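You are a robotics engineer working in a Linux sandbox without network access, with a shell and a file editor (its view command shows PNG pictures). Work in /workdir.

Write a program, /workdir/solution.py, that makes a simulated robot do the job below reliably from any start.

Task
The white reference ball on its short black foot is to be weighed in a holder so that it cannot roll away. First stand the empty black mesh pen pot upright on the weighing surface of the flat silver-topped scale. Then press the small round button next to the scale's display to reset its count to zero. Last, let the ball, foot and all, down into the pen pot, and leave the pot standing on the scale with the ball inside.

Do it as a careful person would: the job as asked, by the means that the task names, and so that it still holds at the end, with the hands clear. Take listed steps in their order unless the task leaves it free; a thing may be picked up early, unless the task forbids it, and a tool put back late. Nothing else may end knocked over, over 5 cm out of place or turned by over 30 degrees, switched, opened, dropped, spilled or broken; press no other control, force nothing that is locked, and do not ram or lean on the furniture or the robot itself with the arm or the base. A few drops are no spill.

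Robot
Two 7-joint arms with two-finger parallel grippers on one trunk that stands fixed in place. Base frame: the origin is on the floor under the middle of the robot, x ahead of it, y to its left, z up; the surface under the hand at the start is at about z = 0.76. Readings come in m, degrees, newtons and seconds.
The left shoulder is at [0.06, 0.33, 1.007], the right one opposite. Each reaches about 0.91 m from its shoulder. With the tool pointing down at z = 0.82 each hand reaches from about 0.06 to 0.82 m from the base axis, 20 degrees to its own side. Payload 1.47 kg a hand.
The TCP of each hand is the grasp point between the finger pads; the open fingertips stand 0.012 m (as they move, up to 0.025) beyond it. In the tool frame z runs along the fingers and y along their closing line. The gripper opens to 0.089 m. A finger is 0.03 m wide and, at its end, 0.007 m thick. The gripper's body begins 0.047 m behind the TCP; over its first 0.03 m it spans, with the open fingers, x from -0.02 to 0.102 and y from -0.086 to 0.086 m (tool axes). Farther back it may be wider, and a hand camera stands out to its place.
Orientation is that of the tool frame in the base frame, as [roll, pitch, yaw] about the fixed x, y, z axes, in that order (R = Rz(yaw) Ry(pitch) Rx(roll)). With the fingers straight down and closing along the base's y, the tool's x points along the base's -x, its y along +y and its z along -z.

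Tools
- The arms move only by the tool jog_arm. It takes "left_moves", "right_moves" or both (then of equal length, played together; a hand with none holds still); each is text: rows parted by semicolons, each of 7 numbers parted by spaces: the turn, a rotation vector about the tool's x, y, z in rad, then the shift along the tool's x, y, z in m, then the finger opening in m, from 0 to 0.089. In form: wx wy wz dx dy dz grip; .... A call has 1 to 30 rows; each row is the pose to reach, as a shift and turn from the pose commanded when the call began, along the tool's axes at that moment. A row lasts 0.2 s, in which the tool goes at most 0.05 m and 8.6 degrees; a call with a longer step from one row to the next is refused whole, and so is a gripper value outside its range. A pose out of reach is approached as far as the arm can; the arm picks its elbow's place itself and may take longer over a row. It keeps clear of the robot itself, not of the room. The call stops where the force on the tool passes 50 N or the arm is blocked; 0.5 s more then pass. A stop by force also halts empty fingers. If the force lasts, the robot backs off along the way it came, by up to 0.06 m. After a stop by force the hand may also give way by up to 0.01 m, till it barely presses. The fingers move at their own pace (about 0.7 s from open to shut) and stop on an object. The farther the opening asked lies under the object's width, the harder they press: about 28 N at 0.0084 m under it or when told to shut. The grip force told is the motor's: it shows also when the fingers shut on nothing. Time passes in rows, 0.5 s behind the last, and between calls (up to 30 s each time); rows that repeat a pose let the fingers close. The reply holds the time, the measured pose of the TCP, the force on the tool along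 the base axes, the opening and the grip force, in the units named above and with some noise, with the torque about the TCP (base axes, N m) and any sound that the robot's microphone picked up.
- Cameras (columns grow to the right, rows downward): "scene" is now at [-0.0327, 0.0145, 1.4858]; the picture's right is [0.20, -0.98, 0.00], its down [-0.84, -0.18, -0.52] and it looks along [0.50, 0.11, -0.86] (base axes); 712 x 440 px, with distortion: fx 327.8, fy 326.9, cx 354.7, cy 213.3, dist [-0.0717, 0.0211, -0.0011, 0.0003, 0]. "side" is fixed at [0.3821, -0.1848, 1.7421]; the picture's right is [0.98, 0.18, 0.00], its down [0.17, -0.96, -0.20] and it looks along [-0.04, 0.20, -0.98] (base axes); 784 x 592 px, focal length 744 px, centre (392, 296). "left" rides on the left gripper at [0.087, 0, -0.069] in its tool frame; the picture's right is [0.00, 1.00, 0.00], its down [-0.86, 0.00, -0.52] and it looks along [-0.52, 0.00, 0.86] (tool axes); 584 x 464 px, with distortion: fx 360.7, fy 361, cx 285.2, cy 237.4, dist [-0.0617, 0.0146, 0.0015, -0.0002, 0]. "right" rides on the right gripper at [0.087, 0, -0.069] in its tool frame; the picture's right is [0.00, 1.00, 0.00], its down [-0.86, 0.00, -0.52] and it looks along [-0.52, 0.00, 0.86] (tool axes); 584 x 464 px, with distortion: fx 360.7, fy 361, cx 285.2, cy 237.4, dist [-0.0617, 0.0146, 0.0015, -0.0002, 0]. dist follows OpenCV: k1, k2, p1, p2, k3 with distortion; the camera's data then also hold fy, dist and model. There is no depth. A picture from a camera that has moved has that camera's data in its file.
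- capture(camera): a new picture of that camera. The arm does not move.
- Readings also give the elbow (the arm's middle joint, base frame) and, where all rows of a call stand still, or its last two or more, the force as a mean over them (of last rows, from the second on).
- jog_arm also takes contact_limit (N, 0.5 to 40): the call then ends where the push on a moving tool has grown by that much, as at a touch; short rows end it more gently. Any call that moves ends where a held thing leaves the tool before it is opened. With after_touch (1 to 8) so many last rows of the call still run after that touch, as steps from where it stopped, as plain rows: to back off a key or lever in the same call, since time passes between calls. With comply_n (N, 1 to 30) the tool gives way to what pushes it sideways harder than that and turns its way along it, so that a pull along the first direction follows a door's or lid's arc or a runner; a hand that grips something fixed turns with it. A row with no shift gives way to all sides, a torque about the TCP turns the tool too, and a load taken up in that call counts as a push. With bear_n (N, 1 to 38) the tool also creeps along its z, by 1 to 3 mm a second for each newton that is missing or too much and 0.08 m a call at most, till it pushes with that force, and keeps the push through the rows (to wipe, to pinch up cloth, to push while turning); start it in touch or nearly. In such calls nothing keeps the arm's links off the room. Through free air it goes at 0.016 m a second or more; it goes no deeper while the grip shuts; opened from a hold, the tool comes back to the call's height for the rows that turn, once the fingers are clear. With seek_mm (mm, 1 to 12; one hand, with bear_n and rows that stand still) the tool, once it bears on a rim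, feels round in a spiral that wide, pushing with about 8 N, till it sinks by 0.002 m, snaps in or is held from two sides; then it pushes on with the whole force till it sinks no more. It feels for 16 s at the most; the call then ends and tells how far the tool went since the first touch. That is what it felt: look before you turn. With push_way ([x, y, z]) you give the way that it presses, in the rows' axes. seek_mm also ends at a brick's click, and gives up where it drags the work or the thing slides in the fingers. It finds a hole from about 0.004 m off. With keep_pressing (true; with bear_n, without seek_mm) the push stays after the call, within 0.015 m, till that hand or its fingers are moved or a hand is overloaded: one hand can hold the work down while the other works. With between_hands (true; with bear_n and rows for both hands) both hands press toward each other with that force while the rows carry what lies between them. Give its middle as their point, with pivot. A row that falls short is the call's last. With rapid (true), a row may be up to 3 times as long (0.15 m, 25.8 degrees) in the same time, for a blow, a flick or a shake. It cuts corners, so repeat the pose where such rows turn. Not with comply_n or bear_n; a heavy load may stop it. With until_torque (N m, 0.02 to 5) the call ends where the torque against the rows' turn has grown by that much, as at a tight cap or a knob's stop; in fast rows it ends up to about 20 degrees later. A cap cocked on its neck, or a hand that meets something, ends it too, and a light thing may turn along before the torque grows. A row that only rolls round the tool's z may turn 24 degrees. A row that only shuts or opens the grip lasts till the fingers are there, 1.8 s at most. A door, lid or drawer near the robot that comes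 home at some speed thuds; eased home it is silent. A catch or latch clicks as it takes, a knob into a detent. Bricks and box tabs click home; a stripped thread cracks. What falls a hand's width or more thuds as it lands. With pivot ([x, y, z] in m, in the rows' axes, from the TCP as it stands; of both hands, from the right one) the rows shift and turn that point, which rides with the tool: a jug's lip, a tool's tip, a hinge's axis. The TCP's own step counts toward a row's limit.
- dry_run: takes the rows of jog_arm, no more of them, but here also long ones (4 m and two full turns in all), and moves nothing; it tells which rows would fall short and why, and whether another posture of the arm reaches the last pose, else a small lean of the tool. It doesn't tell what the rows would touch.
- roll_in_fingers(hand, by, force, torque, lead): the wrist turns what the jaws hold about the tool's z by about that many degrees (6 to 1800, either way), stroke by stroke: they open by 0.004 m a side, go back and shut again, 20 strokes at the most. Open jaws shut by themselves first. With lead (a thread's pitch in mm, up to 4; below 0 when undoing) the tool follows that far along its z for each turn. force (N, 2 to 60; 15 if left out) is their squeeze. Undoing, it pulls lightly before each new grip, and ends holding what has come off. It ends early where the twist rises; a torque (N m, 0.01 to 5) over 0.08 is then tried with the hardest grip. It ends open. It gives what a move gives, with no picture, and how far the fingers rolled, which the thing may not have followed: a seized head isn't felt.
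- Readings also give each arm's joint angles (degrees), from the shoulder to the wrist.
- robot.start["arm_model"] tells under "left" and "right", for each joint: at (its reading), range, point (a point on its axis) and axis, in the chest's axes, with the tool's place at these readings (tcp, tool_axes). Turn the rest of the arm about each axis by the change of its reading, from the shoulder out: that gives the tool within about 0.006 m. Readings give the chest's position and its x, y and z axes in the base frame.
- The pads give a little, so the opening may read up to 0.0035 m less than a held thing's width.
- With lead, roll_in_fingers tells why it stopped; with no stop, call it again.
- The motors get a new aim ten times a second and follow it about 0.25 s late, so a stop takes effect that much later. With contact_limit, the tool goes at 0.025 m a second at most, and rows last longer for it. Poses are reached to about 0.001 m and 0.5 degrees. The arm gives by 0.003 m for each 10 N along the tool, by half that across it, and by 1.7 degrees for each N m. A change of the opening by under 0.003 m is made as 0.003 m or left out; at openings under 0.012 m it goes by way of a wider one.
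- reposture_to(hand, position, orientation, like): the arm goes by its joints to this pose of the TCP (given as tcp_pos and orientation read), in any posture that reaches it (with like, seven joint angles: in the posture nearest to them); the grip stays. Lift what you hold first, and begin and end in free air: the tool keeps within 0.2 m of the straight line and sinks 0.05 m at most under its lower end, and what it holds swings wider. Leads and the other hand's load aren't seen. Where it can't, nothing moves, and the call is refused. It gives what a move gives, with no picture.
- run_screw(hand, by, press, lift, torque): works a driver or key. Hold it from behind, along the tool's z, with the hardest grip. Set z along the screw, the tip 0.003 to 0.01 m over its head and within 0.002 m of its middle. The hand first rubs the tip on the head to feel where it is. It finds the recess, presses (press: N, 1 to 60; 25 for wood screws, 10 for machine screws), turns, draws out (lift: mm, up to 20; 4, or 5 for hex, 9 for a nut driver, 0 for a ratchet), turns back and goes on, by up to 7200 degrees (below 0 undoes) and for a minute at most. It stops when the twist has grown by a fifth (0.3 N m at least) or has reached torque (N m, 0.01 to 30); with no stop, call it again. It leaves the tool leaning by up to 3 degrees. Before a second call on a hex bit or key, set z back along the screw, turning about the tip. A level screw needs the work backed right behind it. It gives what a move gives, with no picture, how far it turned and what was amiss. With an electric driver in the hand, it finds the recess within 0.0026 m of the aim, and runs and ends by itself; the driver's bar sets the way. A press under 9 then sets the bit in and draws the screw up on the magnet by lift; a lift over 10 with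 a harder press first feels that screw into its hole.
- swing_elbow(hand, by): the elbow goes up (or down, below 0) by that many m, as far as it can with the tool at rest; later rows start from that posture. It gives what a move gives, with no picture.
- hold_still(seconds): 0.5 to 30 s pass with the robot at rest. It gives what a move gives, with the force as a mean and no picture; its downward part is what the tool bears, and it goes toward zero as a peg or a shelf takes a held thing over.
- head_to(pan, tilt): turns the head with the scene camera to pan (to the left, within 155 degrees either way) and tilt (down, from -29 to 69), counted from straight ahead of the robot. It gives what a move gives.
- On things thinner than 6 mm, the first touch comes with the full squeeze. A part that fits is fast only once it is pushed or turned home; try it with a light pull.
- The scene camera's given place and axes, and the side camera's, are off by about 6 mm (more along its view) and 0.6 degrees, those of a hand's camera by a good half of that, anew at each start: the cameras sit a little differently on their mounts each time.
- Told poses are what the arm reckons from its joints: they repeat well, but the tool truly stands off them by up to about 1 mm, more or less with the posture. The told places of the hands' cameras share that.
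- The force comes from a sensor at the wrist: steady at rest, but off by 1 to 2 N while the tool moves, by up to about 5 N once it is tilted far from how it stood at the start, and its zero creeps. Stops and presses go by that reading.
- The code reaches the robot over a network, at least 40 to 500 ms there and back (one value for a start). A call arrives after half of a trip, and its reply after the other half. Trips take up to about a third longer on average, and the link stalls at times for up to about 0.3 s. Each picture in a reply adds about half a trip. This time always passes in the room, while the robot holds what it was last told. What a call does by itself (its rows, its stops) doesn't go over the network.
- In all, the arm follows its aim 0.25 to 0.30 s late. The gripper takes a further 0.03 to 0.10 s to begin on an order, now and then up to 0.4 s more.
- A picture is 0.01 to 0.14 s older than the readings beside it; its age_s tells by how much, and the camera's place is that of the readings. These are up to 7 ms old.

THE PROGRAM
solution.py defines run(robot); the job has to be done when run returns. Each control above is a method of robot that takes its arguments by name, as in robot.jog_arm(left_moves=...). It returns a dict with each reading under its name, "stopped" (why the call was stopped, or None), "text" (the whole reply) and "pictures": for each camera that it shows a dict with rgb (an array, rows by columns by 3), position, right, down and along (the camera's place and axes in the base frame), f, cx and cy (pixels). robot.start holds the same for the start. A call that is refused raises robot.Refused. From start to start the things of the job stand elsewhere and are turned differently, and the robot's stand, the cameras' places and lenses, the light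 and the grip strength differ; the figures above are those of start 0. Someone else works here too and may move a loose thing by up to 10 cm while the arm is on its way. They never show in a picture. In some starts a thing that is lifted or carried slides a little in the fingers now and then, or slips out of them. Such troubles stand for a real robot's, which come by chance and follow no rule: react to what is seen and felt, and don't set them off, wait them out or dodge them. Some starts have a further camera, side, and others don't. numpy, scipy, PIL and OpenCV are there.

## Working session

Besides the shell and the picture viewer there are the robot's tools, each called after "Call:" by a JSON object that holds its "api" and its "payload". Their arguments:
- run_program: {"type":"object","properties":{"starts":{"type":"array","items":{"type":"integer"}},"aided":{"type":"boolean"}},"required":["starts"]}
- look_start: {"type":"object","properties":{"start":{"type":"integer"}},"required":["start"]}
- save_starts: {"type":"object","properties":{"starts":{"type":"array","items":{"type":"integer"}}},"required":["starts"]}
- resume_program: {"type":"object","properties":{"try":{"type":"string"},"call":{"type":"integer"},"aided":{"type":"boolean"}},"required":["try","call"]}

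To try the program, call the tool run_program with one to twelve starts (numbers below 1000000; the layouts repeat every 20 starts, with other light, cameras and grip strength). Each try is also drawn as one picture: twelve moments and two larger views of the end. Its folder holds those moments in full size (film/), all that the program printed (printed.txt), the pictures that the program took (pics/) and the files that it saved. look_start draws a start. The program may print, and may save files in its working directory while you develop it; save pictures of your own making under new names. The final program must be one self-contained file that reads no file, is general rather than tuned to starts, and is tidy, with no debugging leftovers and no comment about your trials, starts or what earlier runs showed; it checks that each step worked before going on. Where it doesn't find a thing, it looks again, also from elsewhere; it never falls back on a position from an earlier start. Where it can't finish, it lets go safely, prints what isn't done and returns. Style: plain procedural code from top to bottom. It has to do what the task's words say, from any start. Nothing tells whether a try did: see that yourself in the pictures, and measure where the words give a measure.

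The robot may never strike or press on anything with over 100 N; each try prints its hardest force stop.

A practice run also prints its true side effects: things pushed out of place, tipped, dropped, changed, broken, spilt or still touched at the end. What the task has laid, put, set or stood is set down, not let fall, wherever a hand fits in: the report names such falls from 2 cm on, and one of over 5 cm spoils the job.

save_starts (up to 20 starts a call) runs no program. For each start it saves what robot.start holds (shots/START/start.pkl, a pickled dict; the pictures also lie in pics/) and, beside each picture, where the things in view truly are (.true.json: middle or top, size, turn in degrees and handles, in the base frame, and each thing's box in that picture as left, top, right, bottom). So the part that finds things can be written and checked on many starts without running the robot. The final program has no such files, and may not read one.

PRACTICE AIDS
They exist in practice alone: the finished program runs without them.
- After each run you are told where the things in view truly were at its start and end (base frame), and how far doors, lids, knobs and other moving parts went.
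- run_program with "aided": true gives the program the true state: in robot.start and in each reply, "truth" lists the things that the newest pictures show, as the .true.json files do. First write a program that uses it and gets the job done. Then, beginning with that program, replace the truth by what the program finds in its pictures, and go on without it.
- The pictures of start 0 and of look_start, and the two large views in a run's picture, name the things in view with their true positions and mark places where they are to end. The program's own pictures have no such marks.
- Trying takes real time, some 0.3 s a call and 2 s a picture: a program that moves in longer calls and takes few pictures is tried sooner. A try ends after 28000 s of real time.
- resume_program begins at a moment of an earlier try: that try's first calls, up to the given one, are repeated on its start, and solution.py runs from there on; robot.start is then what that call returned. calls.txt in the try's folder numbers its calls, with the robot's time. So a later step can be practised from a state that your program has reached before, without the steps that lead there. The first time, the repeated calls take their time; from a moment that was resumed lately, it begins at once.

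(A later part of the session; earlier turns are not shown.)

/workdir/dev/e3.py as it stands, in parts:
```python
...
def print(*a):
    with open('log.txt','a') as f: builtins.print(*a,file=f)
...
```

```bash
cd /workdir; head -c 1500 runs/021_start108/calls.txt; echo; sed -n 40,140p runs/021_start108/calls.txt | cut -c1-170; ls runs/021_start108/pics | grep png | tr '\n' ' '
```

```text
1 2.4 s jog_arm
2 4.5 s jog_arm
3 11.7 s reposture_to
4 13.1 s jog_arm
5 13.5 s capture
6 15.6 s jog_arm
7 16.2 s capture
8 17.4 s capture
9 18.1 s capture
10 29.7 s jog_arm
11 30.1 s capture
12 31.8 s jog_arm
13 32.2 s capture
14 34.2 s dry_run
15 35.5 s jog_arm
16 36.8 s jog_arm
17 37.2 s capture
18 38.8 s jog_arm
19 39.1 s capture
20 40.6 s jog_arm
21 43.8 s jog_arm
22 45.4 s jog_arm
23 45.8 s capture
24 46.6 s dry_run
25 47.9 s jog_arm
26 51.4 s jog_arm
27 51.8 s capture
28 52.5 s capture
29 60.0 s jog_arm
30 60.4 s capture
31 63.0 s jog_arm
32 64.5 s jog_arm
33 66.2 s jog_arm
34 67.6 s jog_arm
35 69.9 s jog_arm
36 72.0 s reposture_to
37 72.4 s capture
38 73.0 s capture
39 83.0 s jog_arm
40 84.5 s jog_arm
41 84.9 s capture
42 86.7 s jog_arm
43 89.7 s jog_arm
44 91.5 s jog_arm
45 93.5 s jog_arm
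46 95.2 s jog_arm
47 95.6 s capture
48 98.1 s jog_arm
49 98.5 s capture
50 99.1 s capture
51 110.8 s jog_arm
52 111.2 s capture
53 112.9 s jog_arm
54 113.4 s capture
55 115.0 s dry_run
56 116.3 s jog_arm
57 117.6 s jog_arm
58 118.0 s capture
59 119.5 s jog_arm
60 119.8 s capture
61 121.3 s jog_arm
62 123.5 s jog_arm
63 125.1 s jog_arm
64 126.6 s jog_arm
65 128.4 s jog_arm
66 129.8 s jog_arm
67 131.9 s jog_arm
68 132.4 s capture
69 133.1 s capture
70 145.0 s jog_arm
71 146.8 s jog_arm
72 147.2 s capture
73 147.8 s capture
74 150.8 s jog_arm
75 151.2 s capture
76 152.9 s jog_arm
77 153.3 s capture
78 154.9 s dry_run
79 157.3 s jog_arm
80 158.6 s jog_arm
81 159.0 s capture
82 160.6 s j
40 84.5 s jog_arm
41 84.9 s capture
42 86.7 s jog_arm
43 89.7 s jog_arm
44 91.5 s jog_arm
45 93.5 s jog_arm
46 95.2 s jog_arm
47 95.6 s capture
48 98.1 s jog_arm
49 98.5 s capture
50 99.1 s capture
51 110.8 s jog_arm
52 111.2 s capture
53 112.9 s jog_arm
54 113.4 s capture
55 115.0 s dry_run
56 116.3 s jog_arm
57 117.6 s jog_arm
58 118.0 s capture
59 119.5 s jog_arm
60 119.8 s capture
61 121.3 s jog_arm
62 123.5 s jog_arm
63 125.1 s jog_arm
64 126.6 s jog_arm
65 128.4 s jog_arm
66 129.8 s jog_arm
67 131.9 s jog_arm
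68 132.4 s capture
69 133.1 s capture
70 145.0 s jog_arm
71 146.8 s jog_arm
72 147.2 s capture
73 147.8 s capture
74 150.8 s jog_arm
75 151.2 s capture
76 152.9 s jog_arm
77 153.3 s capture
78 154.9 s dry_run
79 157.3 s jog_arm
80 158.6 s jog_arm
81 159.0 s capture
82 160.6 s jog_arm
83 161.0 s capture
84 162.4 s jog_arm
85 164.7 s jog_arm
86 166.2 s jog_arm
87 167.8 s jog_arm
88 169.4 s jog_arm
89 170.8 s jog_arm
90 173.1 s jog_arm
91 175.7 s jog_arm
92 176.2 s capture
93 176.8 s capture
94 185.4 s jog_arm
95 186.5 s jog_arm
96 188.5 s jog_arm
97 188.9 s capture
98 189.5 s capture
99 201.9 s jog_arm
100 202.3 s capture
101 204.0 s jog_arm
102 204.4 s capture
103 206.0 s dry_run
104 209.6 s jog_arm
105 211.0 s jog_arm
106 211.4 s capture
107 212.9 s jog_arm
108 213.4 s capture
109 214.8 s jog_arm
110 217.1 s jog_arm
111 218.7 s jog_arm
112 220.2 s jog_arm
113 222.0 s jog_arm
114 223.5 s jog_arm
115 227.1 s jog_arm
116 229.8 s jog_arm
117 231.0 s jog_arm
118 231.4 s capture
119 231.9 s capture
120 240.5 s jog_arm
121 242.0 s reposture_to
122 244.5 s jog_arm
123 245.0 s capture
124 245.6 s capture
125 247.9 s jog_arm
126 248.4 s capture
127 250.1 s jog_arm
128 250.5 s capture
129 252.3 s dry_run
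130 253.7 s jog_arm
131 255.0 s jog_arm
132 255.4 s capture
133 257.0 s jog_arm
134 257.5 s capture
135 259.0 s jog_arm
136 261.2 s jog_arm
137 267.4 s jog_arm
138 269.1 s jog_arm
139 270.9 s jog_arm
140 272.2 s jog_arm
000_left.png 000_right.png 000_scene.png 000_side.png 006_left.png 008_right.png 009_left.png 011_right.png 014_right.png 016_right.png 021_right.png 023_right.png 028_right.png 034_right.png 035_left.png 038_left.png 047_left.png 048_right.png 052_right.png 060_left.png 062_left.png 063_right.png 066_left.png 068_left.png 073_left.png 075_left.png 085_left.png 086_right.png 090_left.png 091_right.png 093_left.png 096_left.png 100_left.png 102_left.png 113_left.png 114_right.png 119_left.png 120_right.png 123_left.png 125_left.png 129_left.png 132_left.png 143_left.png 144_right.png 149_left.png 150_right.png 152_left.png 154_left.png 159_left.png 161_left.png 171_left.png 172_right.png 175_left.png 177_left.png 181_left.png 183_left.png 193_left.png 194_right.png 199_left.png 200_right.png 202_left.png 204_left.png 209_left.png 211_left.png 220_left.png 222_right.png 225_left.png 226_right.png 229_left.png 231_left.png 235_left.png 237_left.png 247_left.png 248_right.png 251_left.png 252_right.png 254_left.png 256_left.png 261_left.png 263_left.png 
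```

View /workdir/runs/021_start108/film.png

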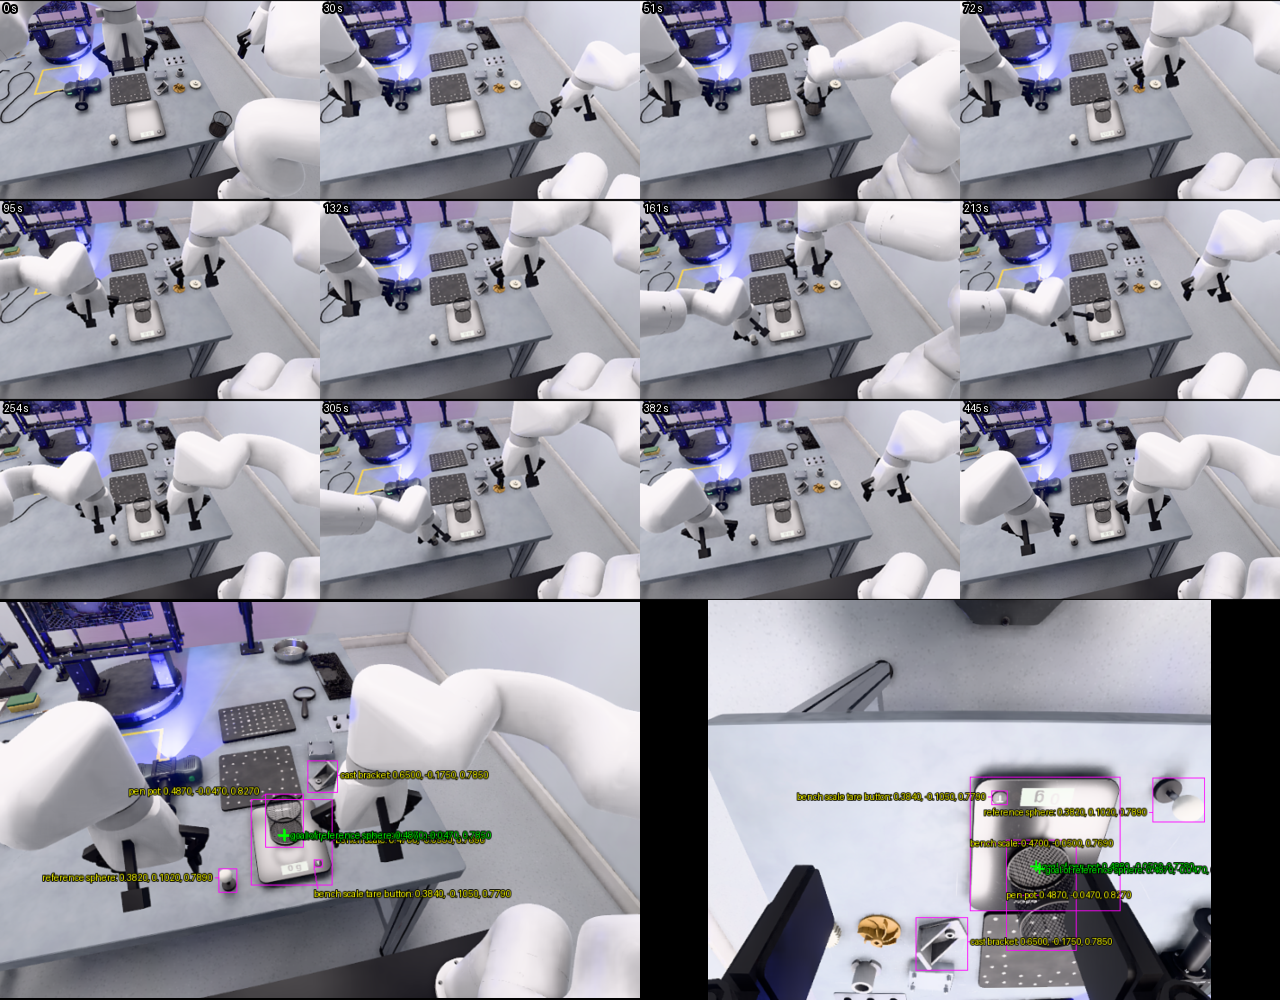

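```bash
cd /workdir; cat > solution.py <<'E'
def run(robot):
    def show(r, tag): print(tag, r["left_tcp_pos"], r["left_grip_width"], r["left_gripper_force"], r["left_contact_force"], r["stopped"])
    show(robot.start, "start")
    print(robot.start["text"][:900])
    show(robot.hold_still(seconds=0.5), "still")
    for g in (0.027, 0.027, 0.024, 0.024, 0.02, 0.02):
        show(robot.jog_arm(left_moves=f"0 0 0 0 0 0 {g};0 0 0 0 0 0 {g}"), g)
E
grep -h "fingers left 0.027" runs/0{18,19,20}*/log.txt | awk '{print $5,$6}' | sort | uniq -c | sort -k3 -n | head -70 | tr '\n' ';'; echo;  grep -h "fingers right 0.068" runs/0{18,19,20}*/log.txt | awk '{print $5,$6}' | sort -k2 -n | tr '\n' ';'
```

```text
      1 0.0291 16.1;      1 0.0295 16.1;      1 0.0297 16.4;      1 0.029 17.0;      1 0.0296 17.0;      1 0.0296 17.1;      1 0.0296 17.2;      1 0.0292 17.3;      1 0.0296 17.3;      1 0.0293 17.4;      1 0.0296 17.4;      1 0.0292 17.5;      1 0.0295 17.6;      2 0.0296 17.6;      2 0.0297 17.6;      1 0.0291 17.7;      1 0.0295 17.7;      2 0.0292 17.7;      2 0.0293 17.7;      2 0.0297 17.7;      1 0.029 17.8;      1 0.0292 17.8;      1 0.0295 17.8;      3 0.0297 17.8;      1 0.0297 17.9;      2 0.0292 17.9;      2 0.0296 17.9;      1 0.029 18.0;      1 0.0291 18.0;      1 0.0292 18.0;      3 0.0293 18.0;      1 0.0291 18.1;      1 0.0296 18.1;      1 0.029 18.2;      1 0.0293 18.2;      2 0.0295 18.2;      2 0.0297 18.2;      3 0.0291 18.2;      1 0.0292 18.3;      1 0.0293 18.3;      1 0.0296 18.3;      1 0.0297 18.3;      3 0.0291 18.4;      1 0.029 18.5;      1 0.0296 18.5;      2 0.0293 18.5;      1 0.029 18.7;      1 0.0293 18.8;      1 0.0291 18.9;      1 0.0291 19.0;
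0.0781 23.3;0.0784 24.1;0.0775 24.7;0.08 25.2;0.0777 25.5;0.0792 25.5;0.0783 25.6;0.0777 25.7;0.0775 25.8;0.0779 26.2;0.0779 26.4;0.079 26.4;0.0799 26.5;0.078 26.7;0.078 26.9;0.078 27.0;0.0801 27.2;0.078 27.4;0.0799 27.4;0.0792 27.5;0.0795 27.5;0.0785 27.6;0.0795 27.6;0.0801 27.7;0.0796 27.9;0.0796 27.9;0.0795 28.1;0.0785 28.3;0.0795 28.3;
```

Call:
{"api": "resume_program", "payload": {"try": "021_start108", "call": 63}}

```text
start 108: the program ran to its end; ended at 135 s after 7 calls; force stops 0; side effects: check sphere is still touched; picture: runs/022_start108/film.png
truly, at the start (base frame, m): pen pot middle [0.342, -0.381, 0.809], turned -133.0 degrees; bench scale pan top [0.488, -0.05, 0.778], turned -90.0 degrees; bench scale tare button middle [0.384, -0.105, 0.779], slid to -0.0 (shut 0.0, open 0.002); reference sphere middle [0.383, 0.102, 0.789], turned -61.0 degrees; bench scale middle [0.47, -0.05, 0.769], turned -90.0 degrees
truly, at the end (base frame, m): pen pot middle [0.487, -0.047, 0.827], turned -133.0 degrees; bench scale pan top [0.488, -0.05, 0.778], turned -90.0 degrees; bench scale tare button middle [0.384, -0.105, 0.779], slid to -0.0 (shut 0.0, open 0.002); reference sphere middle [0.383, 0.102, 0.789], turned -61.0 degrees; bench scale middle [0.47, -0.05, 0.769], turned -90.0 degrees; scan button middle [0.715, 0.183, 0.789], slid to -0.0 (shut 0.0, open 0.003); target plate middle [0.71, 0.0, 0.764], turned -90.0 degrees; scanner tool head middle [0.699, 0.269, 0.792], turned -89.0 degrees; cast bracket middle [0.65, -0.175, 0.785], turned -70.0 degrees; broken bronze impeller middle [0.645, -0.28, 0.774], turned -90.0 degrees
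truly, parts that move: bench scale tare button slides from 0 (shut) to 2 (open) mm: -0 at the start, -0 to 1.5 on the way, -0 at the end; scan button slides from 0 (shut) to 3 (open) mm: -0 at the start, -0 to -0 on the way, -0 at the end
start [0.38, 0.1016, 0.82] 0.0291 3.9 [0.1, -0.2, 0.1] None
clock: 125.1
left_tcp_pos: [0.38, 0.1016, 0.82]
left_orientation: [179.5, -0.2, 180.0]
left_contact_force: [0.1, -0.2, 0.1]
left_mean force: [0.12, -0.08, 0.29]
left_moment: [0.05, 0.08, 0.01]
left_grip_width: 0.0291
left_gripper_force: 3.9
left_joint angles: [35.8, 0.6, -0.2, 143.5, -0.4, 36.4, -144.0]
left_elbow: [0.1049, 0.2978, 1.299]
right_tcp_pos: [0.3607, -0.2193, 1.0993]
right_orientation: [-179.8, 0.1, 180.0]
right_contact_force: [0.0, 0.0, 0.0]
right_mean force: [-0.08, 0.19, 0.1]
right_moment: [0.01, -0.02, 0.01]
right_grip_width: 0.0884
right_gripper_force: 0.0
right_joint angles: [30.8, -30.5, -7.5, 123.2, -4.0, 87.1, -155.4]
right_elbow: [-0.026, -0.3892, 1.286]
left joints allow a turn about the tool's z of: [30.0, -320.0]
chest position: [-0.0001, -0.0, 1.007]
chest axes: [[1.0, 0.0, 0.0], [0.0, 1.0, 0.0], [0.0, 0.0, 1.0]]
head pan, tilt: [-13.0, 48.4]
still [0.3801, 0.1016, 0.82] 0.0291 4.3 [0.1, 0.0, 0.4] None
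0.027 [0.3801, 0.1016, 0.82] 0.0291 4.5 [0.2, 0.0, 0.5] None
0.027 [0.3801, 0.1016, 0.82] 0.0291 4.1 [0.2, -0.1, 0.3] None
0.024 [0.3801, 0.1016, 0.8201] 0.0291 19.9 [0.4, -0.1, 0.3] None
0.024 [0.3801, 0.1016, 0.8201] 0.0291 19.7 [0.5, -0.1, 0.3] None
0.02 [0.3801, 0.1016, 0.8201] 0.0291 19.7 [0.5, -0.1, 0.2] None
0.02 [0.3801, 0.1016, 0.8201] 0.0291 19.9 [0.5, -0.1, 0.2] None
```

```bash
cd /workdir; cat > solution.py <<'E'
def run(robot):
    def show(r, tag): print(tag, r["clock"], r["left_grip_width"], r["left_gripper_force"], r["left_contact_force"], r["stopped"])
    show(robot.start, "start")
    for g in (0.027, 0.05, 0.026, 0.05, 0.025, 0.05, 0.024, 0.05, 0.022, 0.05, 0.0, 0.05, 0.028, 0.05, 0.027, 0.035, 0.027):
        show(robot.jog_arm(left_moves=f"0 0 0 0 0 0 {g};0 0 0 0 0 0 {g}"), g)
E
for s in 102 103; do echo $s; awk '{printf "%s:%s:%s ", $1,$2,substr($4,1,3)}' runs/021_start$s/calls.txt | cut -c1-2400; echo; done
```

```text
102
1:1.8:jog 2:3.1:jog 3:5.3:rep 4:6.6:jog 5:6.9:cap 6:9.0:jog 7:9.4:cap 8:10.5:cap 9:11.0:cap 10:21.8:jog 11:22.2:cap 12:23.9:jog 13:24.2:cap 14:25.9:dry 15:27.3:jog 16:28.6:jog 17:28.9:cap 18:30.5:jog 19:30.8:cap 20:32.2:jog 21:35.4:jog 22:36.9:jog 23:37.2:cap 24:37.8:dry 25:39.1:jog 26:41.6:jog 27:42.0:cap 28:42.5:cap 29:49.7:jog 30:50.0:cap 31:52.5:jog 32:54.0:jog 33:55.5:jog 34:56.9:jog 35:59.3:jog 36:59.7:cap 37:60.2:cap 38:71.1:jog 39:72.4:jog 40:72.8:cap 41:74.4:jog 42:77.2:jog 43:78.9:jog 44:81.0:jog 45:82.9:jog 46:83.3:cap 47:85.5:jog 48:85.9:cap 49:86.4:cap 50:97.3:jog 51:97.7:cap 52:99.5:jog 53:99.8:cap 54:101.5:dry 55:102.8:jog 56:104.2:jog 57:104.5:cap 58:106.1:jog 59:106.5:cap 60:107.9:jog 61:110.0:jog 62:116.1:jog 63:116.5:cap 64:117.1:dry 65:118.4:jog 66:120.2:jog 67:123.9:jog 68:125.4:jog 69:127.2:jog 70:128.4:jog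 71:130.7:jog 72:132.8:rep 73:133.2:cap 74:133.7:cap 75:145.2:jog 76:145.6:cap 77:147.2:jog 78:147.6:cap 79:149.2:dry 80:150.5:jog 81:151.8:jog 82:152.2:cap 83:153.6:jog 84:153.9:cap 85:155.4:jog 86:157.5:jog 87:163.6:jog 88:165.1:jog 89:166.8:jog 90:168.2:jog 91:170.7:jog 92:171.0:cap 93:171.5:cap 94:182.0:jog 95:183.7:jog 96:184.0:cap 97:184.5:cap 98:187.1:jog 99:187.5:cap 100:189.3:jog 101:189.6:cap 102:191.1:dry 103:193.0:jog 104:194.3:jog 105:194.7:cap 106:196.1:jog 107:196.5:cap 108:198.0:jog 109:200.2:jog 110:201.7:jog 111:203.4:jog 112:204.9:jog 113:206.6:jog 114:208.9:jog 115:210.6:jog 116:210.9:cap 117:211.4:cap 118:220.1:jog 119:222.2:jog 120:222.5:cap 121:223.0:cap 122:227.3:jog 123:227.7:cap 124:229.5:jog 125:229.9:cap 126:231.2:dry 127:235.8:jog 128:237.2:jog 129:237.6:cap 130:239.1:jog 131:239.4:cap 132:240.9:jog 133:243.1:jog 134:244.6:jog 135:246.1:jog 136:247.6:jog 137:248.9:jog 138:252.3:jog 139:253.4:jog 140:255.3:rep 141:257.3:jog 142:257.7:cap 143:258.2:cap 144:268.9:jog 145:270.8:jog 146:272.5:jog 147:273.0:cap 148:273.6:cap 149:276.9:jog 150:277.3:cap 151:278.9:jog 152:279.3:cap 153:281.0:dry 154:282.3:jog 155:283.6:jog 156:283.9:cap 157:285.6:jog 158:286.0:cap 159:287.4:jog 160:289.6:jog 161:291.1:jog 162:292.6:jog 163:294.3:jog 164:295.6:jog 165:298.1:jog 166:299.8:jog 167:300.1:cap 168:300.6:cap 169:309.5:jog 170:309.9:cap 171:311.5:jog 172:311.9:cap 173:313.5:dry 174:315.4:jog 175:316.7:jog 176:317.1:cap 177:318.7:jog 178:319.0:cap 179:320.4:jog 180:322.6:jog 181:324.1:jog 182:325.6:jog 183:327.4:jog 184:32

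103
1:1.9:jog 2:3.1:jog 3:4.8:rep 4:5.8:jog 5:5.9:cap 6:7.5:jog 7:7.7:cap 8:8.3:cap 9:8.5:cap 10:19.0:jog 11:19.8:jog 12:19.9:cap 13:21.2:jog 14:21.3:cap 15:22.6:dry 16:23.8:jog 17:24.6:jog 18:24.8:cap 19:25.8:jog 20:25.9:cap 21:26.9:jog 22:29.8:jog 23:31.2:jog 24:31.3:cap 25:31.6:dry 26:32.6:jog 27:35.8:jog 28:35.9:cap 29:36.1:cap 30:43.0:jog 31:43.1:cap 32:45.2:jog 33:46.4:jog 34:47.8:jog 35:48.8:jog 36:51.1:jog 37:52.5:rep 38:52.5:cap 39:52.7:cap 40:63.0:jog 41:64.0:jog 42:64.1:cap 43:65.5:jog 44:68.1:jog 45:69.5:jog 46:71.5:jog 47:73.1:jog 48:73.2:cap 49:75.1:jog 50:75.2:cap 51:75.4:cap 52:86.0:jog 53:86.1:cap 54:87.4:jog 55:87.5:cap 56:88.8:dry 57:90.9:jog 58:92.1:jog 59:92.2:cap 60:93.2:jog 61:93.3:cap 62:94.9:jog 63:97.1:jog 64:99.1:rep 65:99.2:cap 66:99.3:cap 67:112.3:jog 68:112.4:cap 69:114.0:jog 70:114.0:cap 71:115.3:dry 72:116.3:jog 73:117.4:jog 74:117.5:cap 75:118.7:jog 76:118.8:cap 77:119.8:jog 78:121.8:jog 79:127.6:jog 80:128.8:jog 81:130.0:jog 82:131.1:jog 83:133.6:jog 84:135.3:rep 85:135.4:cap 86:135.5:cap 87:145.9:jog 88:148.1:jog 89:148.2:cap 90:148.4:cap 91:152.4:jog 92:152.5:cap 93:153.7:jog 94:153.9:cap 95:154.8:dry 96:157.6:jog 97:159.3:jog 98:159.4:cap 99:160.7:jog 100:160.8:cap 101:161.8:jog 102:163.7:jog 103:165.0:jog 104:166.2:jog 105:167.6:jog 106:168.6:jog 107:171.0:jog 108:172.6:rep 109:174.8:jog 110:174.9:cap 111:175.1:cap 112:182.9:jog 113:184.7:jog 114:184.8:cap 115:185.0:cap 116:189.5:jog 117:191.1:jog 118:191.2:cap 119:192.7:jog 120:192.7:cap 121:193.6:dry 122:196.8:jog 123:197.9:jog 124:198.0:cap 125:199.2:jog 126:199.3:cap 127:200.3:jog 128:202.3:jog 129:208.2:jog 130:209.4:jog 131:210.9:jog 132:211.9:jog 133:215.2:jog 134:219.0:rep 135:221.3:jog 136:222.9:jog 137:223.0:cap 138:223.2:cap 139:230.6:jog 140:232.0:jog 141:232.1:cap 142:232.3:cap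 143:236.7:jog 144:236.8:cap 145:238.1:jog 146:238.2:cap 147:239.5:dry 148:240.6:jog 149:241.6:jog 150:241.8:cap 151:243.0:jog 152:243.1:cap 153:244.1:jog 154:246.0:jog 155:247.2:jog 156:248.5:jog 157:249.7:jog 158:250.7:jog 159:253.1:jog 160:253.9:jog 161:255.6:rep 162:257.1:jog 163:257.2:cap 164:257.4:cap 165:269.1:jog 166:269.2:cap 167:271.3:jog 168:271.4:cap 169:272.5:dry 170:274.6:jog 171:275.6:jog 172:275.7:cap 173:277.5:jog 174:277.6:cap 175:278.6:jog 176:281.4:jog 177:282.6:jog 178:284.0:jog 179:285.4:jog 180:286.6:jog 181:289.1:jog 182:292.9:rep 183:293.0:cap 184:293.2:cap 185:302
```

Call:
{"api": "resume_program", "payload": {"try": "021_start108", "call": 62}}

```text
start 108: the program ran to its end; ended at 162 s after 17 calls; force stops 0; side effects: check sphere is still touched; picture: runs/023_start108/film.png
truly, at the start (base frame, m): pen pot middle [0.342, -0.381, 0.809], turned -133.0 degrees; bench scale pan top [0.488, -0.05, 0.778], turned -90.0 degrees; bench scale tare button middle [0.384, -0.105, 0.779], slid to -0.0 (shut 0.0, open 0.002); reference sphere middle [0.383, 0.102, 0.789], turned -61.0 degrees; bench scale middle [0.47, -0.05, 0.769], turned -90.0 degrees
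truly, at the end (base frame, m): pen pot middle [0.487, -0.047, 0.827], turned -133.0 degrees; bench scale pan top [0.488, -0.05, 0.778], turned -90.0 degrees; bench scale tare button middle [0.384, -0.105, 0.779], slid to -0.0 (shut 0.0, open 0.002); reference sphere middle [0.383, 0.102, 0.789], turned -61.0 degrees; bench scale middle [0.47, -0.05, 0.769], turned -90.0 degrees; scan button middle [0.715, 0.183, 0.789], slid to -0.0 (shut 0.0, open 0.003); target plate middle [0.71, 0.0, 0.764], turned -90.0 degrees; scanner tool head middle [0.699, 0.269, 0.792], turned -89.0 degrees; cast bracket middle [0.65, -0.175, 0.785], turned -70.0 degrees; broken bronze impeller middle [0.645, -0.28, 0.774], turned -90.0 degrees
truly, parts that move: bench scale tare button slides from 0 (shut) to 2 (open) mm: -0 at the start, -0 to 1.5 on the way, -0 at the end; scan button slides from 0 (shut) to 3 (open) mm: -0 at the start, -0 to -0 on the way, -0 at the end
start 123.5 0.0499 0.0 [0.2, -0.2, 0.0] None
0.027 125.1 0.0291 4.5 [0.3, 0.0, 0.3] None
0.05 126.6 0.0499 0.1 [0.5, -0.3, 0.2] None
0.026 132.8 0.0291 5.8 [0.7, 0.0, 0.6] None
0.05 134.3 0.0497 0.0 [0.2, -0.2, 0.0] None
0.025 136.5 0.0291 19.8 [0.5, -0.1, 0.0] None
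0.05 138.3 0.0504 0.0 [0.3, -0.1, -0.1] None
0.024 140.4 0.0291 20.2 [0.3, 0.0, 0.1] None
0.05 142.0 0.0504 0.1 [0.3, -0.1, -0.1] None
0.022 144.4 0.0291 20.3 [0.4, -0.1, 0.0] None
0.05 145.9 0.0504 0.0 [0.4, -0.2, 0.0] None
0.0 147.7 0.0291 20.8 [0.3, -0.2, 0.0] None
0.05 149.5 0.0504 0.1 [0.4, -0.3, -0.2] None
0.028 151.0 0.0291 2.2 [0.2, -0.4, 0.0] None
0.05 152.6 0.0499 0.1 [0.2, -0.3, -0.1] None
0.027 154.1 0.0291 4.0 [0.1, -0.3, -0.1] None
0.035 155.7 0.0348 0.0 [0.5, -0.1, 0.0] None
0.027 161.8 0.0291 3.7 [0.3, -0.2, 0.1] None
```

View /workdir/runs/021_start102/film.png

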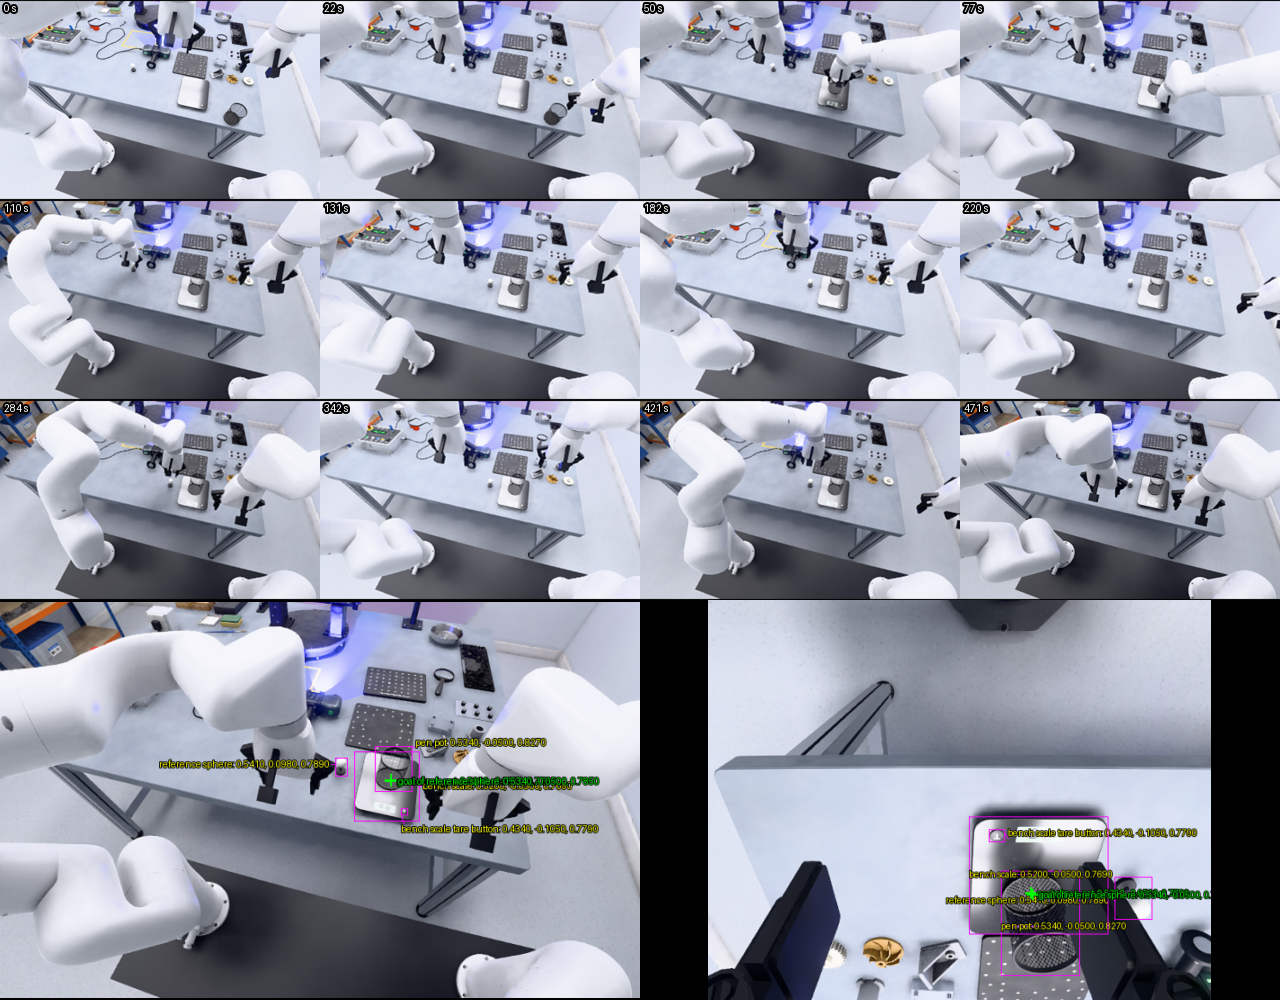

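View /workdir/runs/021_start103/film.png

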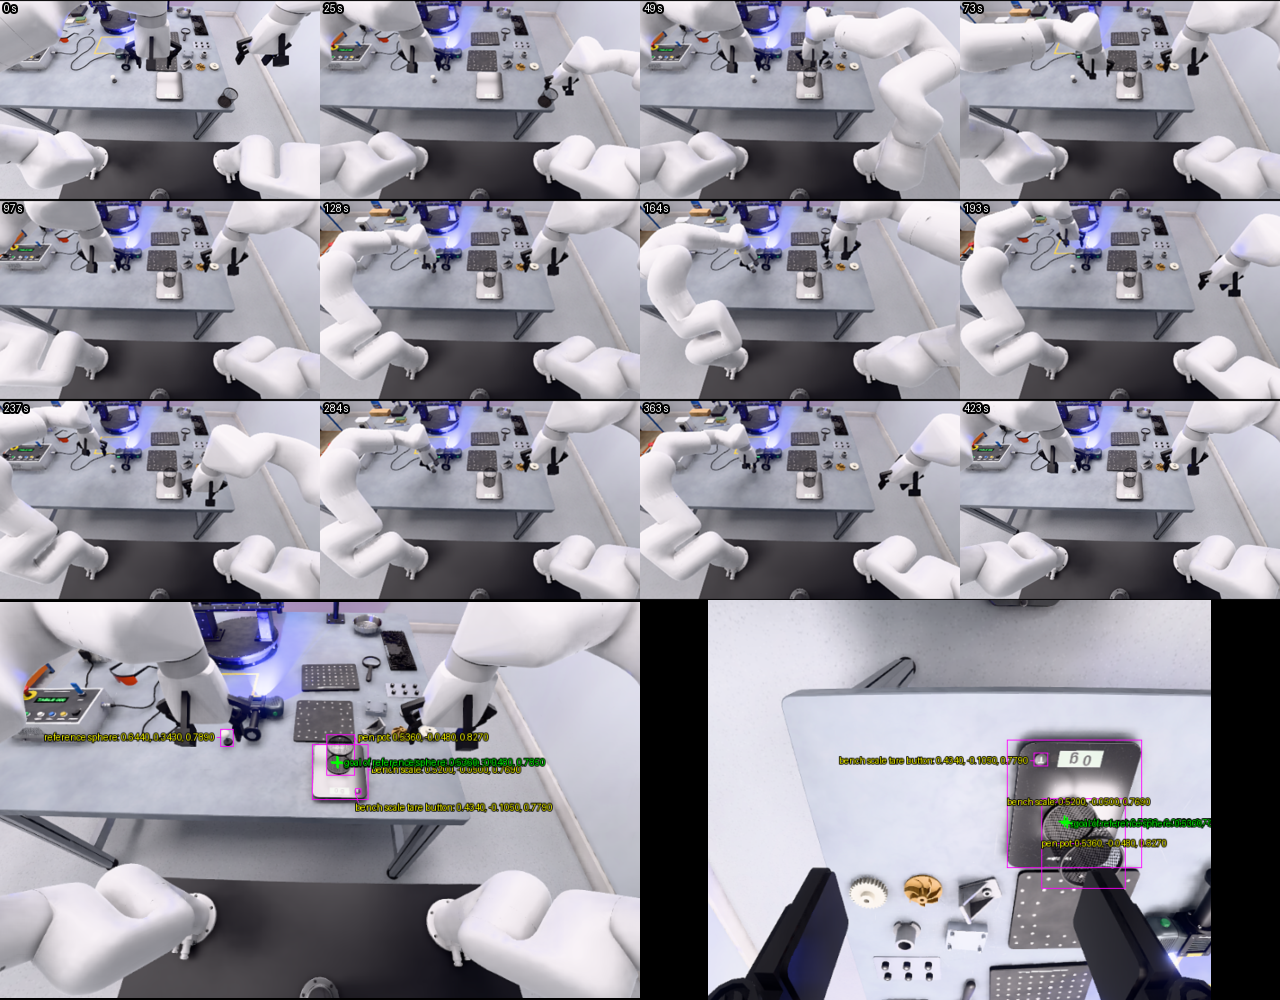

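```bash
cd /workdir; cat > solution.py <<'E'
def run(robot):
    out = []
    for g in (0.028, 0.027, 0.026, 0.025, 0.024, 0.022, 0.02, 0.0):
        r = robot.jog_arm(left_moves=f"0 0 0 0 0 0 {g};0 0 0 0 0 0 {g}")
        out.append((g, r["left_grip_width"], r["left_gripper_force"]))
        robot.jog_arm(left_moves="0 0 0 0 0 0 0.05;0 0 0 0 0 0 0.05")
    print(out)
E
grep -n "0\.027\|0\.02[0-6]\b" dev/m[1-6].py dev/e[1-4].py dev/core0.py | cut -c1-200 | head -30; grep -h "fingers left 0.02[0-9]\|fingers left 0.0 \|fingers left 0 " runs/0{0,1}*/log.txt | awk '{print $4, ($6<8?"weak":"firm")}' | sort | uniq -c; for s in 105 106 109; do awk '{printf "%s:%s:%s ", $1,$2,substr($4,1,3)}' runs/021_start$s/calls.txt | cut -c600-1100; echo; done
```

```text
dev/e2.py:61:        if st.r['left_grip_width']<0.025:
dev/e2.py:64:        if st.r['left_grip_width']<0.025:
dev/e3.py:17:    if st.r['left_grip_width']>0.025 and 'left' not in (st.r['stopped'] or ''): return False
dev/e3.py:46:        move('right',[pan[0],pan[1],z-0.025],step=0.003,contact_limit=3,tag='potset')
      4 0 firm
      8 0.025 firm
     31 0.025 weak
    114 0.027 firm
.9:jog 53:92.1:cap 54:93.7:dry 55:94.9:jog 56:96.1:jog 57:96.3:cap 58:97.6:jog 59:97.8:cap 60:99.1:jog 61:101.1:jog 62:102.7:jog 63:103.0:cap 64:103.4:dry 65:104.6:jog 66:107.2:jog 67:107.4:cap 68:109.0:jog 69:110.5:jog 70:110.8:cap 71:112.2:jog 72:113.5:jog 73:115.8:jog 74:116.8:jog 75:118.2:jog 76:120.0:jog 77:122.2:jog 78:122.4:cap 79:122.8:cap 80:133.7:jog 81:133.9:cap 82:136.2:jog 

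2.9:jog 53:93.2:cap 54:94.6:dry 55:95.9:jog 56:97.2:jog 57:97.4:cap 58:98.8:jog 59:99.1:cap 60:100.5:jog 61:102.6:jog 62:104.0:jog 63:104.3:cap 64:104.8:dry 65:106.1:jog 66:108.1:jog 67:108.5:cap 68:110.1:jog 69:111.8:jog 70:112.0:cap 71:113.4:jog 72:115.0:jog 73:117.2:jog 74:118.3:jog 75:119.7:jog 76:121.5:jog 77:124.2:jog 78:124.5:cap 79:124.9:cap 80:135.2:jog 81:137.1:jog 82:137.4:cap 83:140.3:jog 

.8:jog 53:88.0:cap 54:89.4:dry 55:90.5:jog 56:91.7:jog 57:91.9:cap 58:93.1:jog 59:93.3:cap 60:94.5:jog 61:96.5:jog 62:98.2:jog 63:98.5:cap 64:98.8:dry 65:100.0:jog 66:102.5:jog 67:102.7:cap 68:104.3:jog 69:105.9:jog 70:106.1:cap 71:107.7:jog 72:109.7:jog 73:110.7:jog 74:112.0:jog 75:113.8:jog 76:116.2:jog 77:116.4:cap 78:116.7:cap 79:127.1:jog 80:128.8:jog 81:129.1:cap 82:132.3:jog 
```

Call:
{"api": "resume_program", "payload": {"try": "021_start102", "call": 109}}

```text
start 102: the program ran to its end; ended at 240 s after 16 calls; force stops 0; side effects: none; picture: runs/024_start102/film.png
truly, at the start (base frame, m): pen pot middle [0.404, -0.27, 0.809], turned -164.0 degrees; bench scale pan top [0.538, -0.05, 0.778], turned -90.0 degrees; bench scale tare button middle [0.434, -0.105, 0.779], slid to -0.0 (shut 0.0, open 0.002); reference sphere middle [0.608, 0.363, 0.789], turned 156.0 degrees; bench scale middle [0.52, -0.05, 0.769], turned -90.0 degrees; cast bracket middle [0.7, -0.175, 0.785], turned -70.0 degrees; broken bronze impeller middle [0.695, -0.28, 0.774], turned -90.0 degrees; nylon gear middle [0.7, -0.38, 0.773], turned -90.0 degrees
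truly, at the end (base frame, m): pen pot middle [0.534, -0.05, 0.827], turned -164.0 degrees; bench scale pan top [0.538, -0.05, 0.778], turned -90.0 degrees; bench scale tare button middle [0.434, -0.105, 0.779], slid to -0.0 (shut 0.0, open 0.002); reference sphere middle [0.541, 0.098, 0.789], turned 155.0 degrees; bench scale middle [0.52, -0.05, 0.769], turned -90.0 degrees; scan button middle [0.765, 0.183, 0.789], slid to -0.0 (shut 0.0, open 0.003); target plate middle [0.76, 0.0, 0.764], turned -90.0 degrees; scanner tool head middle [0.749, 0.269, 0.792], turned -89.0 degrees; cast bracket middle [0.7, -0.175, 0.785], turned -70.0 degrees; broken bronze impeller middle [0.695, -0.28, 0.774], turned -90.0 degrees; polished mould insert middle [0.82, -0.2, 0.775], turned -98.0 degrees; nylon gear middle [0.7, -0.38, 0.773], turned -90.0 degrees
truly, parts that move: bench scale tare button slides from 0 (shut) to 2 (open) mm: -0 at the start, -0 to 1.5 on the way, -0 at the end; scan button slides from 0 (shut) to 3 (open) mm: -0 at the start, -0 to -0 on the way, -0 at the end
[(0.028, 0.0292, 2.6), (0.027, 0.0292, 4.0), (0.026, 0.0292, 5.9), (0.025, 0.0292, 20.7), (0.024, 0.0292, 20.2), (0.022, 0.0292, 21.1), (0.02, 0.0292, 17.3), (0.0, 0.0292, 20.5)]
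```

Call:
{"api": "resume_program", "payload": {"try": "021_start103", "call": 78}}

```text
start 103: the program ran to its end; ended at 148 s after 16 calls; force stops 0; side effects: none; picture: runs/025_start103/film.png
truly, at the start (base frame, m): pen pot middle [0.404, -0.389, 0.809], turned 132.0 degrees; bench scale pan top [0.538, -0.05, 0.778], turned -90.0 degrees; bench scale tare button middle [0.434, -0.105, 0.779], slid to -0.0 (shut 0.0, open 0.002); reference sphere middle [0.553, 0.321, 0.789], turned 37.0 degrees; bench scale middle [0.52, -0.05, 0.769], turned -90.0 degrees
truly, at the end (base frame, m): pen pot middle [0.536, -0.048, 0.827], turned 132.0 degrees; bench scale pan top [0.538, -0.05, 0.778], turned -90.0 degrees; bench scale tare button middle [0.434, -0.105, 0.779], slid to -0.0 (shut 0.0, open 0.002); reference sphere middle [0.644, 0.344, 0.789], turned 33.0 degrees; scanner tool head middle [0.749, 0.269, 0.792], turned -89.0 degrees; scan button middle [0.765, 0.183, 0.789], slid to -0.0 (shut 0.0, open 0.003); scanner lead middle [0.843, 0.635, 0.767]; target plate middle [0.76, 0.0, 0.764], turned -90.0 degrees; bench scale middle [0.52, -0.05, 0.769], turned -90.0 degrees
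truly, parts that move: bench scale tare button slides from 0 (shut) to 2 (open) mm: -0 at the start, -0 to 1.5 on the way, -0 at the end; scan button slides from 0 (shut) to 3 (open) mm: -0 at the start, -0 to -0 on the way, -0 at the end
[(0.028, 0.0293, 1.6), (0.027, 0.0293, 3.8), (0.026, 0.0293, 5.6), (0.025, 0.0293, 18.7), (0.024, 0.0293, 18.6), (0.022, 0.0293, 19.6), (0.02, 0.0293, 16.3), (0.0, 0.0293, 20.2)]
```

Call:
{"api": "resume_program", "payload": {"try": "021_start108", "call": 62, "aided": true}}

```text
start 108: the program ran to its end; ended at 161 s after 16 calls; force stops 0; side effects: none; picture: runs/026_start108/film.png
truly, at the start (base frame, m): pen pot middle [0.342, -0.381, 0.809], turned -133.0 degrees; bench scale pan top [0.488, -0.05, 0.778], turned -90.0 degrees; bench scale tare button middle [0.384, -0.105, 0.779], slid to -0.0 (shut 0.0, open 0.002); reference sphere middle [0.383, 0.102, 0.789], turned -61.0 degrees; bench scale middle [0.47, -0.05, 0.769], turned -90.0 degrees
truly, at the end (base frame, m): pen pot middle [0.487, -0.047, 0.827], turned -133.0 degrees; bench scale pan top [0.488, -0.05, 0.778], turned -90.0 degrees; bench scale tare button middle [0.384, -0.105, 0.779], slid to -0.0 (shut 0.0, open 0.002); reference sphere middle [0.383, 0.102, 0.789], turned -60.0 degrees; bench scale middle [0.47, -0.05, 0.769], turned -90.0 degrees; scan button middle [0.715, 0.183, 0.789], slid to -0.0 (shut 0.0, open 0.003); target plate middle [0.71, 0.0, 0.764], turned -90.0 degrees; scanner tool head middle [0.699, 0.269, 0.792], turned -89.0 degrees; cast bracket middle [0.65, -0.175, 0.785], turned -70.0 degrees; broken bronze impeller middle [0.645, -0.28, 0.774], turned -90.0 degrees
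truly, parts that move: bench scale tare button slides from 0 (shut) to 2 (open) mm: -0 at the start, -0 to -0 on the way, -0 at the end; scan button slides from 0 (shut) to 3 (open) mm: -0 at the start, -0 to -0 on the way, -0 at the end
[(0.028, 0.0291, 2.7), (0.027, 0.0291, 3.7), (0.026, 0.0291, 5.6), (0.025, 0.0291, 20.1), (0.024, 0.0291, 20.0), (0.022, 0.0291, 20.4), (0.02, 0.0291, 17.6), (0.0, 0.0291, 22.0)]
```

Call:
{"api": "resume_program", "payload": {"try": "021_start105", "call": 61}}

```text
start 105: the program ran to its end; ended at 126 s after 16 calls; force stops 0; side effects: none; picture: runs/027_start105/film.png
truly, at the start (base frame, m): pen pot middle [0.461, -0.227, 0.809], turned -150.0 degrees; bench scale pan top [0.488, 0.05, 0.778], turned -90.0 degrees; bench scale tare button middle [0.384, -0.005, 0.779], slid to -0.0 (shut 0.0, open 0.002); reference sphere middle [0.336, 0.274, 0.789], turned 15.0 degrees; bench scale middle [0.47, 0.05, 0.769], turned -90.0 degrees
truly, at the end (base frame, m): pen pot middle [0.489, 0.05, 0.827], turned -150.0 degrees; bench scale pan top [0.488, 0.05, 0.778], turned -90.0 degrees; bench scale tare button middle [0.384, -0.005, 0.779], slid to -0.0 (shut 0.0, open 0.002); reference sphere middle [0.336, 0.274, 0.789], turned 15.0 degrees; bench scale middle [0.47, 0.05, 0.769], turned -90.0 degrees; scan button middle [0.715, 0.283, 0.789], slid to -0.0 (shut 0.0, open 0.003); scanner tool head middle [0.699, 0.369, 0.792], turned -89.0 degrees; target plate middle [0.71, 0.1, 0.764], turned -90.0 degrees; broken bronze impeller middle [0.645, -0.18, 0.774], turned -90.0 degrees; nylon gear middle [0.65, -0.28, 0.773], turned -90.0 degrees
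truly, parts that move: bench scale tare button slides from 0 (shut) to 2 (open) mm: -0 at the start, -0 to 1.4 on the way, -0 at the end; scan button slides from 0 (shut) to 3 (open) mm: -0 at the start, -0 to -0 on the way, -0 at the end
[(0.028, 0.0293, 27.4), (0.027, 0.0293, 17.9), (0.026, 0.0293, 18.3), (0.025, 0.0293, 18.2), (0.024, 0.0293, 16.5), (0.022, 0.0293, 27.7), (0.02, 0.0293, 22.8), (0.0, 0.0293, 28.2)]
```

Call:
{"api": "resume_program", "payload": {"try": "021_start109", "call": 61}}

```text
start 109: the program ran to its end; ended at 121 s after 16 calls; force stops 0; side effects: none; picture: runs/028_start109/film.png
truly, at the start (base frame, m): pen pot middle [0.463, -0.272, 0.809], turned -91.0 degrees; bench scale pan top [0.488, 0.0, 0.778], turned -90.0 degrees; bench scale tare button middle [0.384, -0.055, 0.779], slid to -0.0 (shut 0.0, open 0.002); reference sphere middle [0.322, 0.168, 0.789], turned -100.0 degrees; bench scale middle [0.47, 0.0, 0.769], turned -90.0 degrees
truly, at the end (base frame, m): pen pot middle [0.488, -0.004, 0.827], turned -90.0 degrees; bench scale pan top [0.488, 0.0, 0.778], turned -90.0 degrees; bench scale tare button middle [0.384, -0.055, 0.779], slid to -0.0 (shut 0.0, open 0.002); reference sphere middle [0.323, 0.167, 0.789], turned -100.0 degrees; bench scale middle [0.47, 0.0, 0.769], turned -90.0 degrees; scan button middle [0.715, 0.233, 0.789], slid to -0.0 (shut 0.0, open 0.003); target plate middle [0.71, 0.05, 0.764], turned -90.0 degrees; broken bronze impeller middle [0.645, -0.23, 0.774], turned -90.0 degrees; scanner tool head middle [0.699, 0.319, 0.792], turned -89.0 degrees; cast bracket middle [0.65, -0.125, 0.785], turned -70.0 degrees
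truly, parts that move: bench scale tare button slides from 0 (shut) to 2 (open) mm: -0 at the start, -0 to 1.5 on the way, -0 at the end; scan button slides from 0 (shut) to 3 (open) mm: -0 at the start, -0 to -0 on the way, -0 at the end
[(0.028, 0.0292, 26.6), (0.027, 0.0292, 18.6), (0.026, 0.0292, 18.4), (0.025, 0.0292, 18.5), (0.024, 0.0292, 16.3), (0.022, 0.0292, 19.3), (0.02, 0.0292, 27.8), (0.0, 0.0292, 28.3)]
```

```bash
cd /workdir; grep -h "fingers left 0.025" runs/0{0,1}*/log.txt | awk '{print $4,$5,$6}' | sort | uniq -c | tr '\n' ';'; echo; grep -l "fingers left 0 " runs/0{0,1}*/log.txt; grep -h "fingers left 0 " runs/0{0,1}*/log.txt; for r in 007 008 009 010 011 012 013 014 015 016; do d=$(ls -d runs/${r}_* 2>/dev/null| head -1); [ -n "$d" ] && echo $d $(grep -o '"squeeze": [0-9.]*' $d/solution.py | tr '\n' ' '); done; grep -h -A3 "lim 2 F" runs/018*/log.txt | grep fingers
```

```text
      1 0.025 0.0243 0.0;      1 0.025 0.0243 0.1;      1 0.025 0.0244 0.1;      2 0.025 0.0245 0.0;      2 0.025 0.0245 0.1;      1 0.025 0.0248 0.0;      1 0.025 0.0251 0.1;      8 0.025 0.0252 0.0;      7 0.025 0.0252 0.1;      3 0.025 0.0253 0.1;      1 0.025 0.0256 0.0;      2 0.025 0.0256 0.1;      1 0.025 0.0257 0.1;      1 0.025 0.0292 18.2;      1 0.025 0.0292 18.5;      1 0.025 0.0293 18.2;      1 0.025 0.0295 18.2;      1 0.025 0.0296 17.7;      1 0.025 0.0296 18.1;      1 0.025 0.0296 18.4;      1 0.025 0.0296 19.0;
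runs/016_start33/log.txt
runs/016_start34/log.txt
runs/016_start36/log.txt
runs/016_start38/log.txt
 117.2 fingers left 0 0.0 20.9
 109.9 fingers left 0 0.0 19.3
 108.3 fingers left 0 0.0 19.6
  99.7 fingers left 0 0.0 21.5
runs/007_start0
runs/008_start13
runs/009_start21 "squeeze": 0.068 "squeeze": 0.025
runs/010_start25 "squeeze": 0.068 "squeeze": 0.025
runs/011_start27 "squeeze": 0.068 "squeeze": 0.025
runs/012_start27 "squeeze": 0.068 "squeeze": 0.027
runs/013_start27 "squeeze": 0.068 "squeeze": 0.027
runs/014_start34
runs/015_start29 "squeeze": 0.068 "squeeze": 0.027
runs/016_start33 "squeeze": 0.068 "squeeze": 0.027
 101.2 fingers left 0.033 0.0324 0.0
 128.9 fingers left 0.033 0.0325 0.0
 127.2 fingers left 0.033 0.0333 0.0
 113.0 fingers left 0.033 0.0327 0.0
 115.3 fingers left 0.033 0.0332 0.0
 101.9 fingers left 0.033 0.0333 0.1
 113.7 fingers left 0.033 0.0333 0.1
 126.7 fingers left 0.033 0.0325 0.0
 112.5 fingers left 0.033 0.0325 0.0
 116.1 fingers left 0.033 0.0331 0.0
 106.7 fingers left 0.033 0.0324 0.1
 107.0 fingers left 0.033 0.0332 0.1
```

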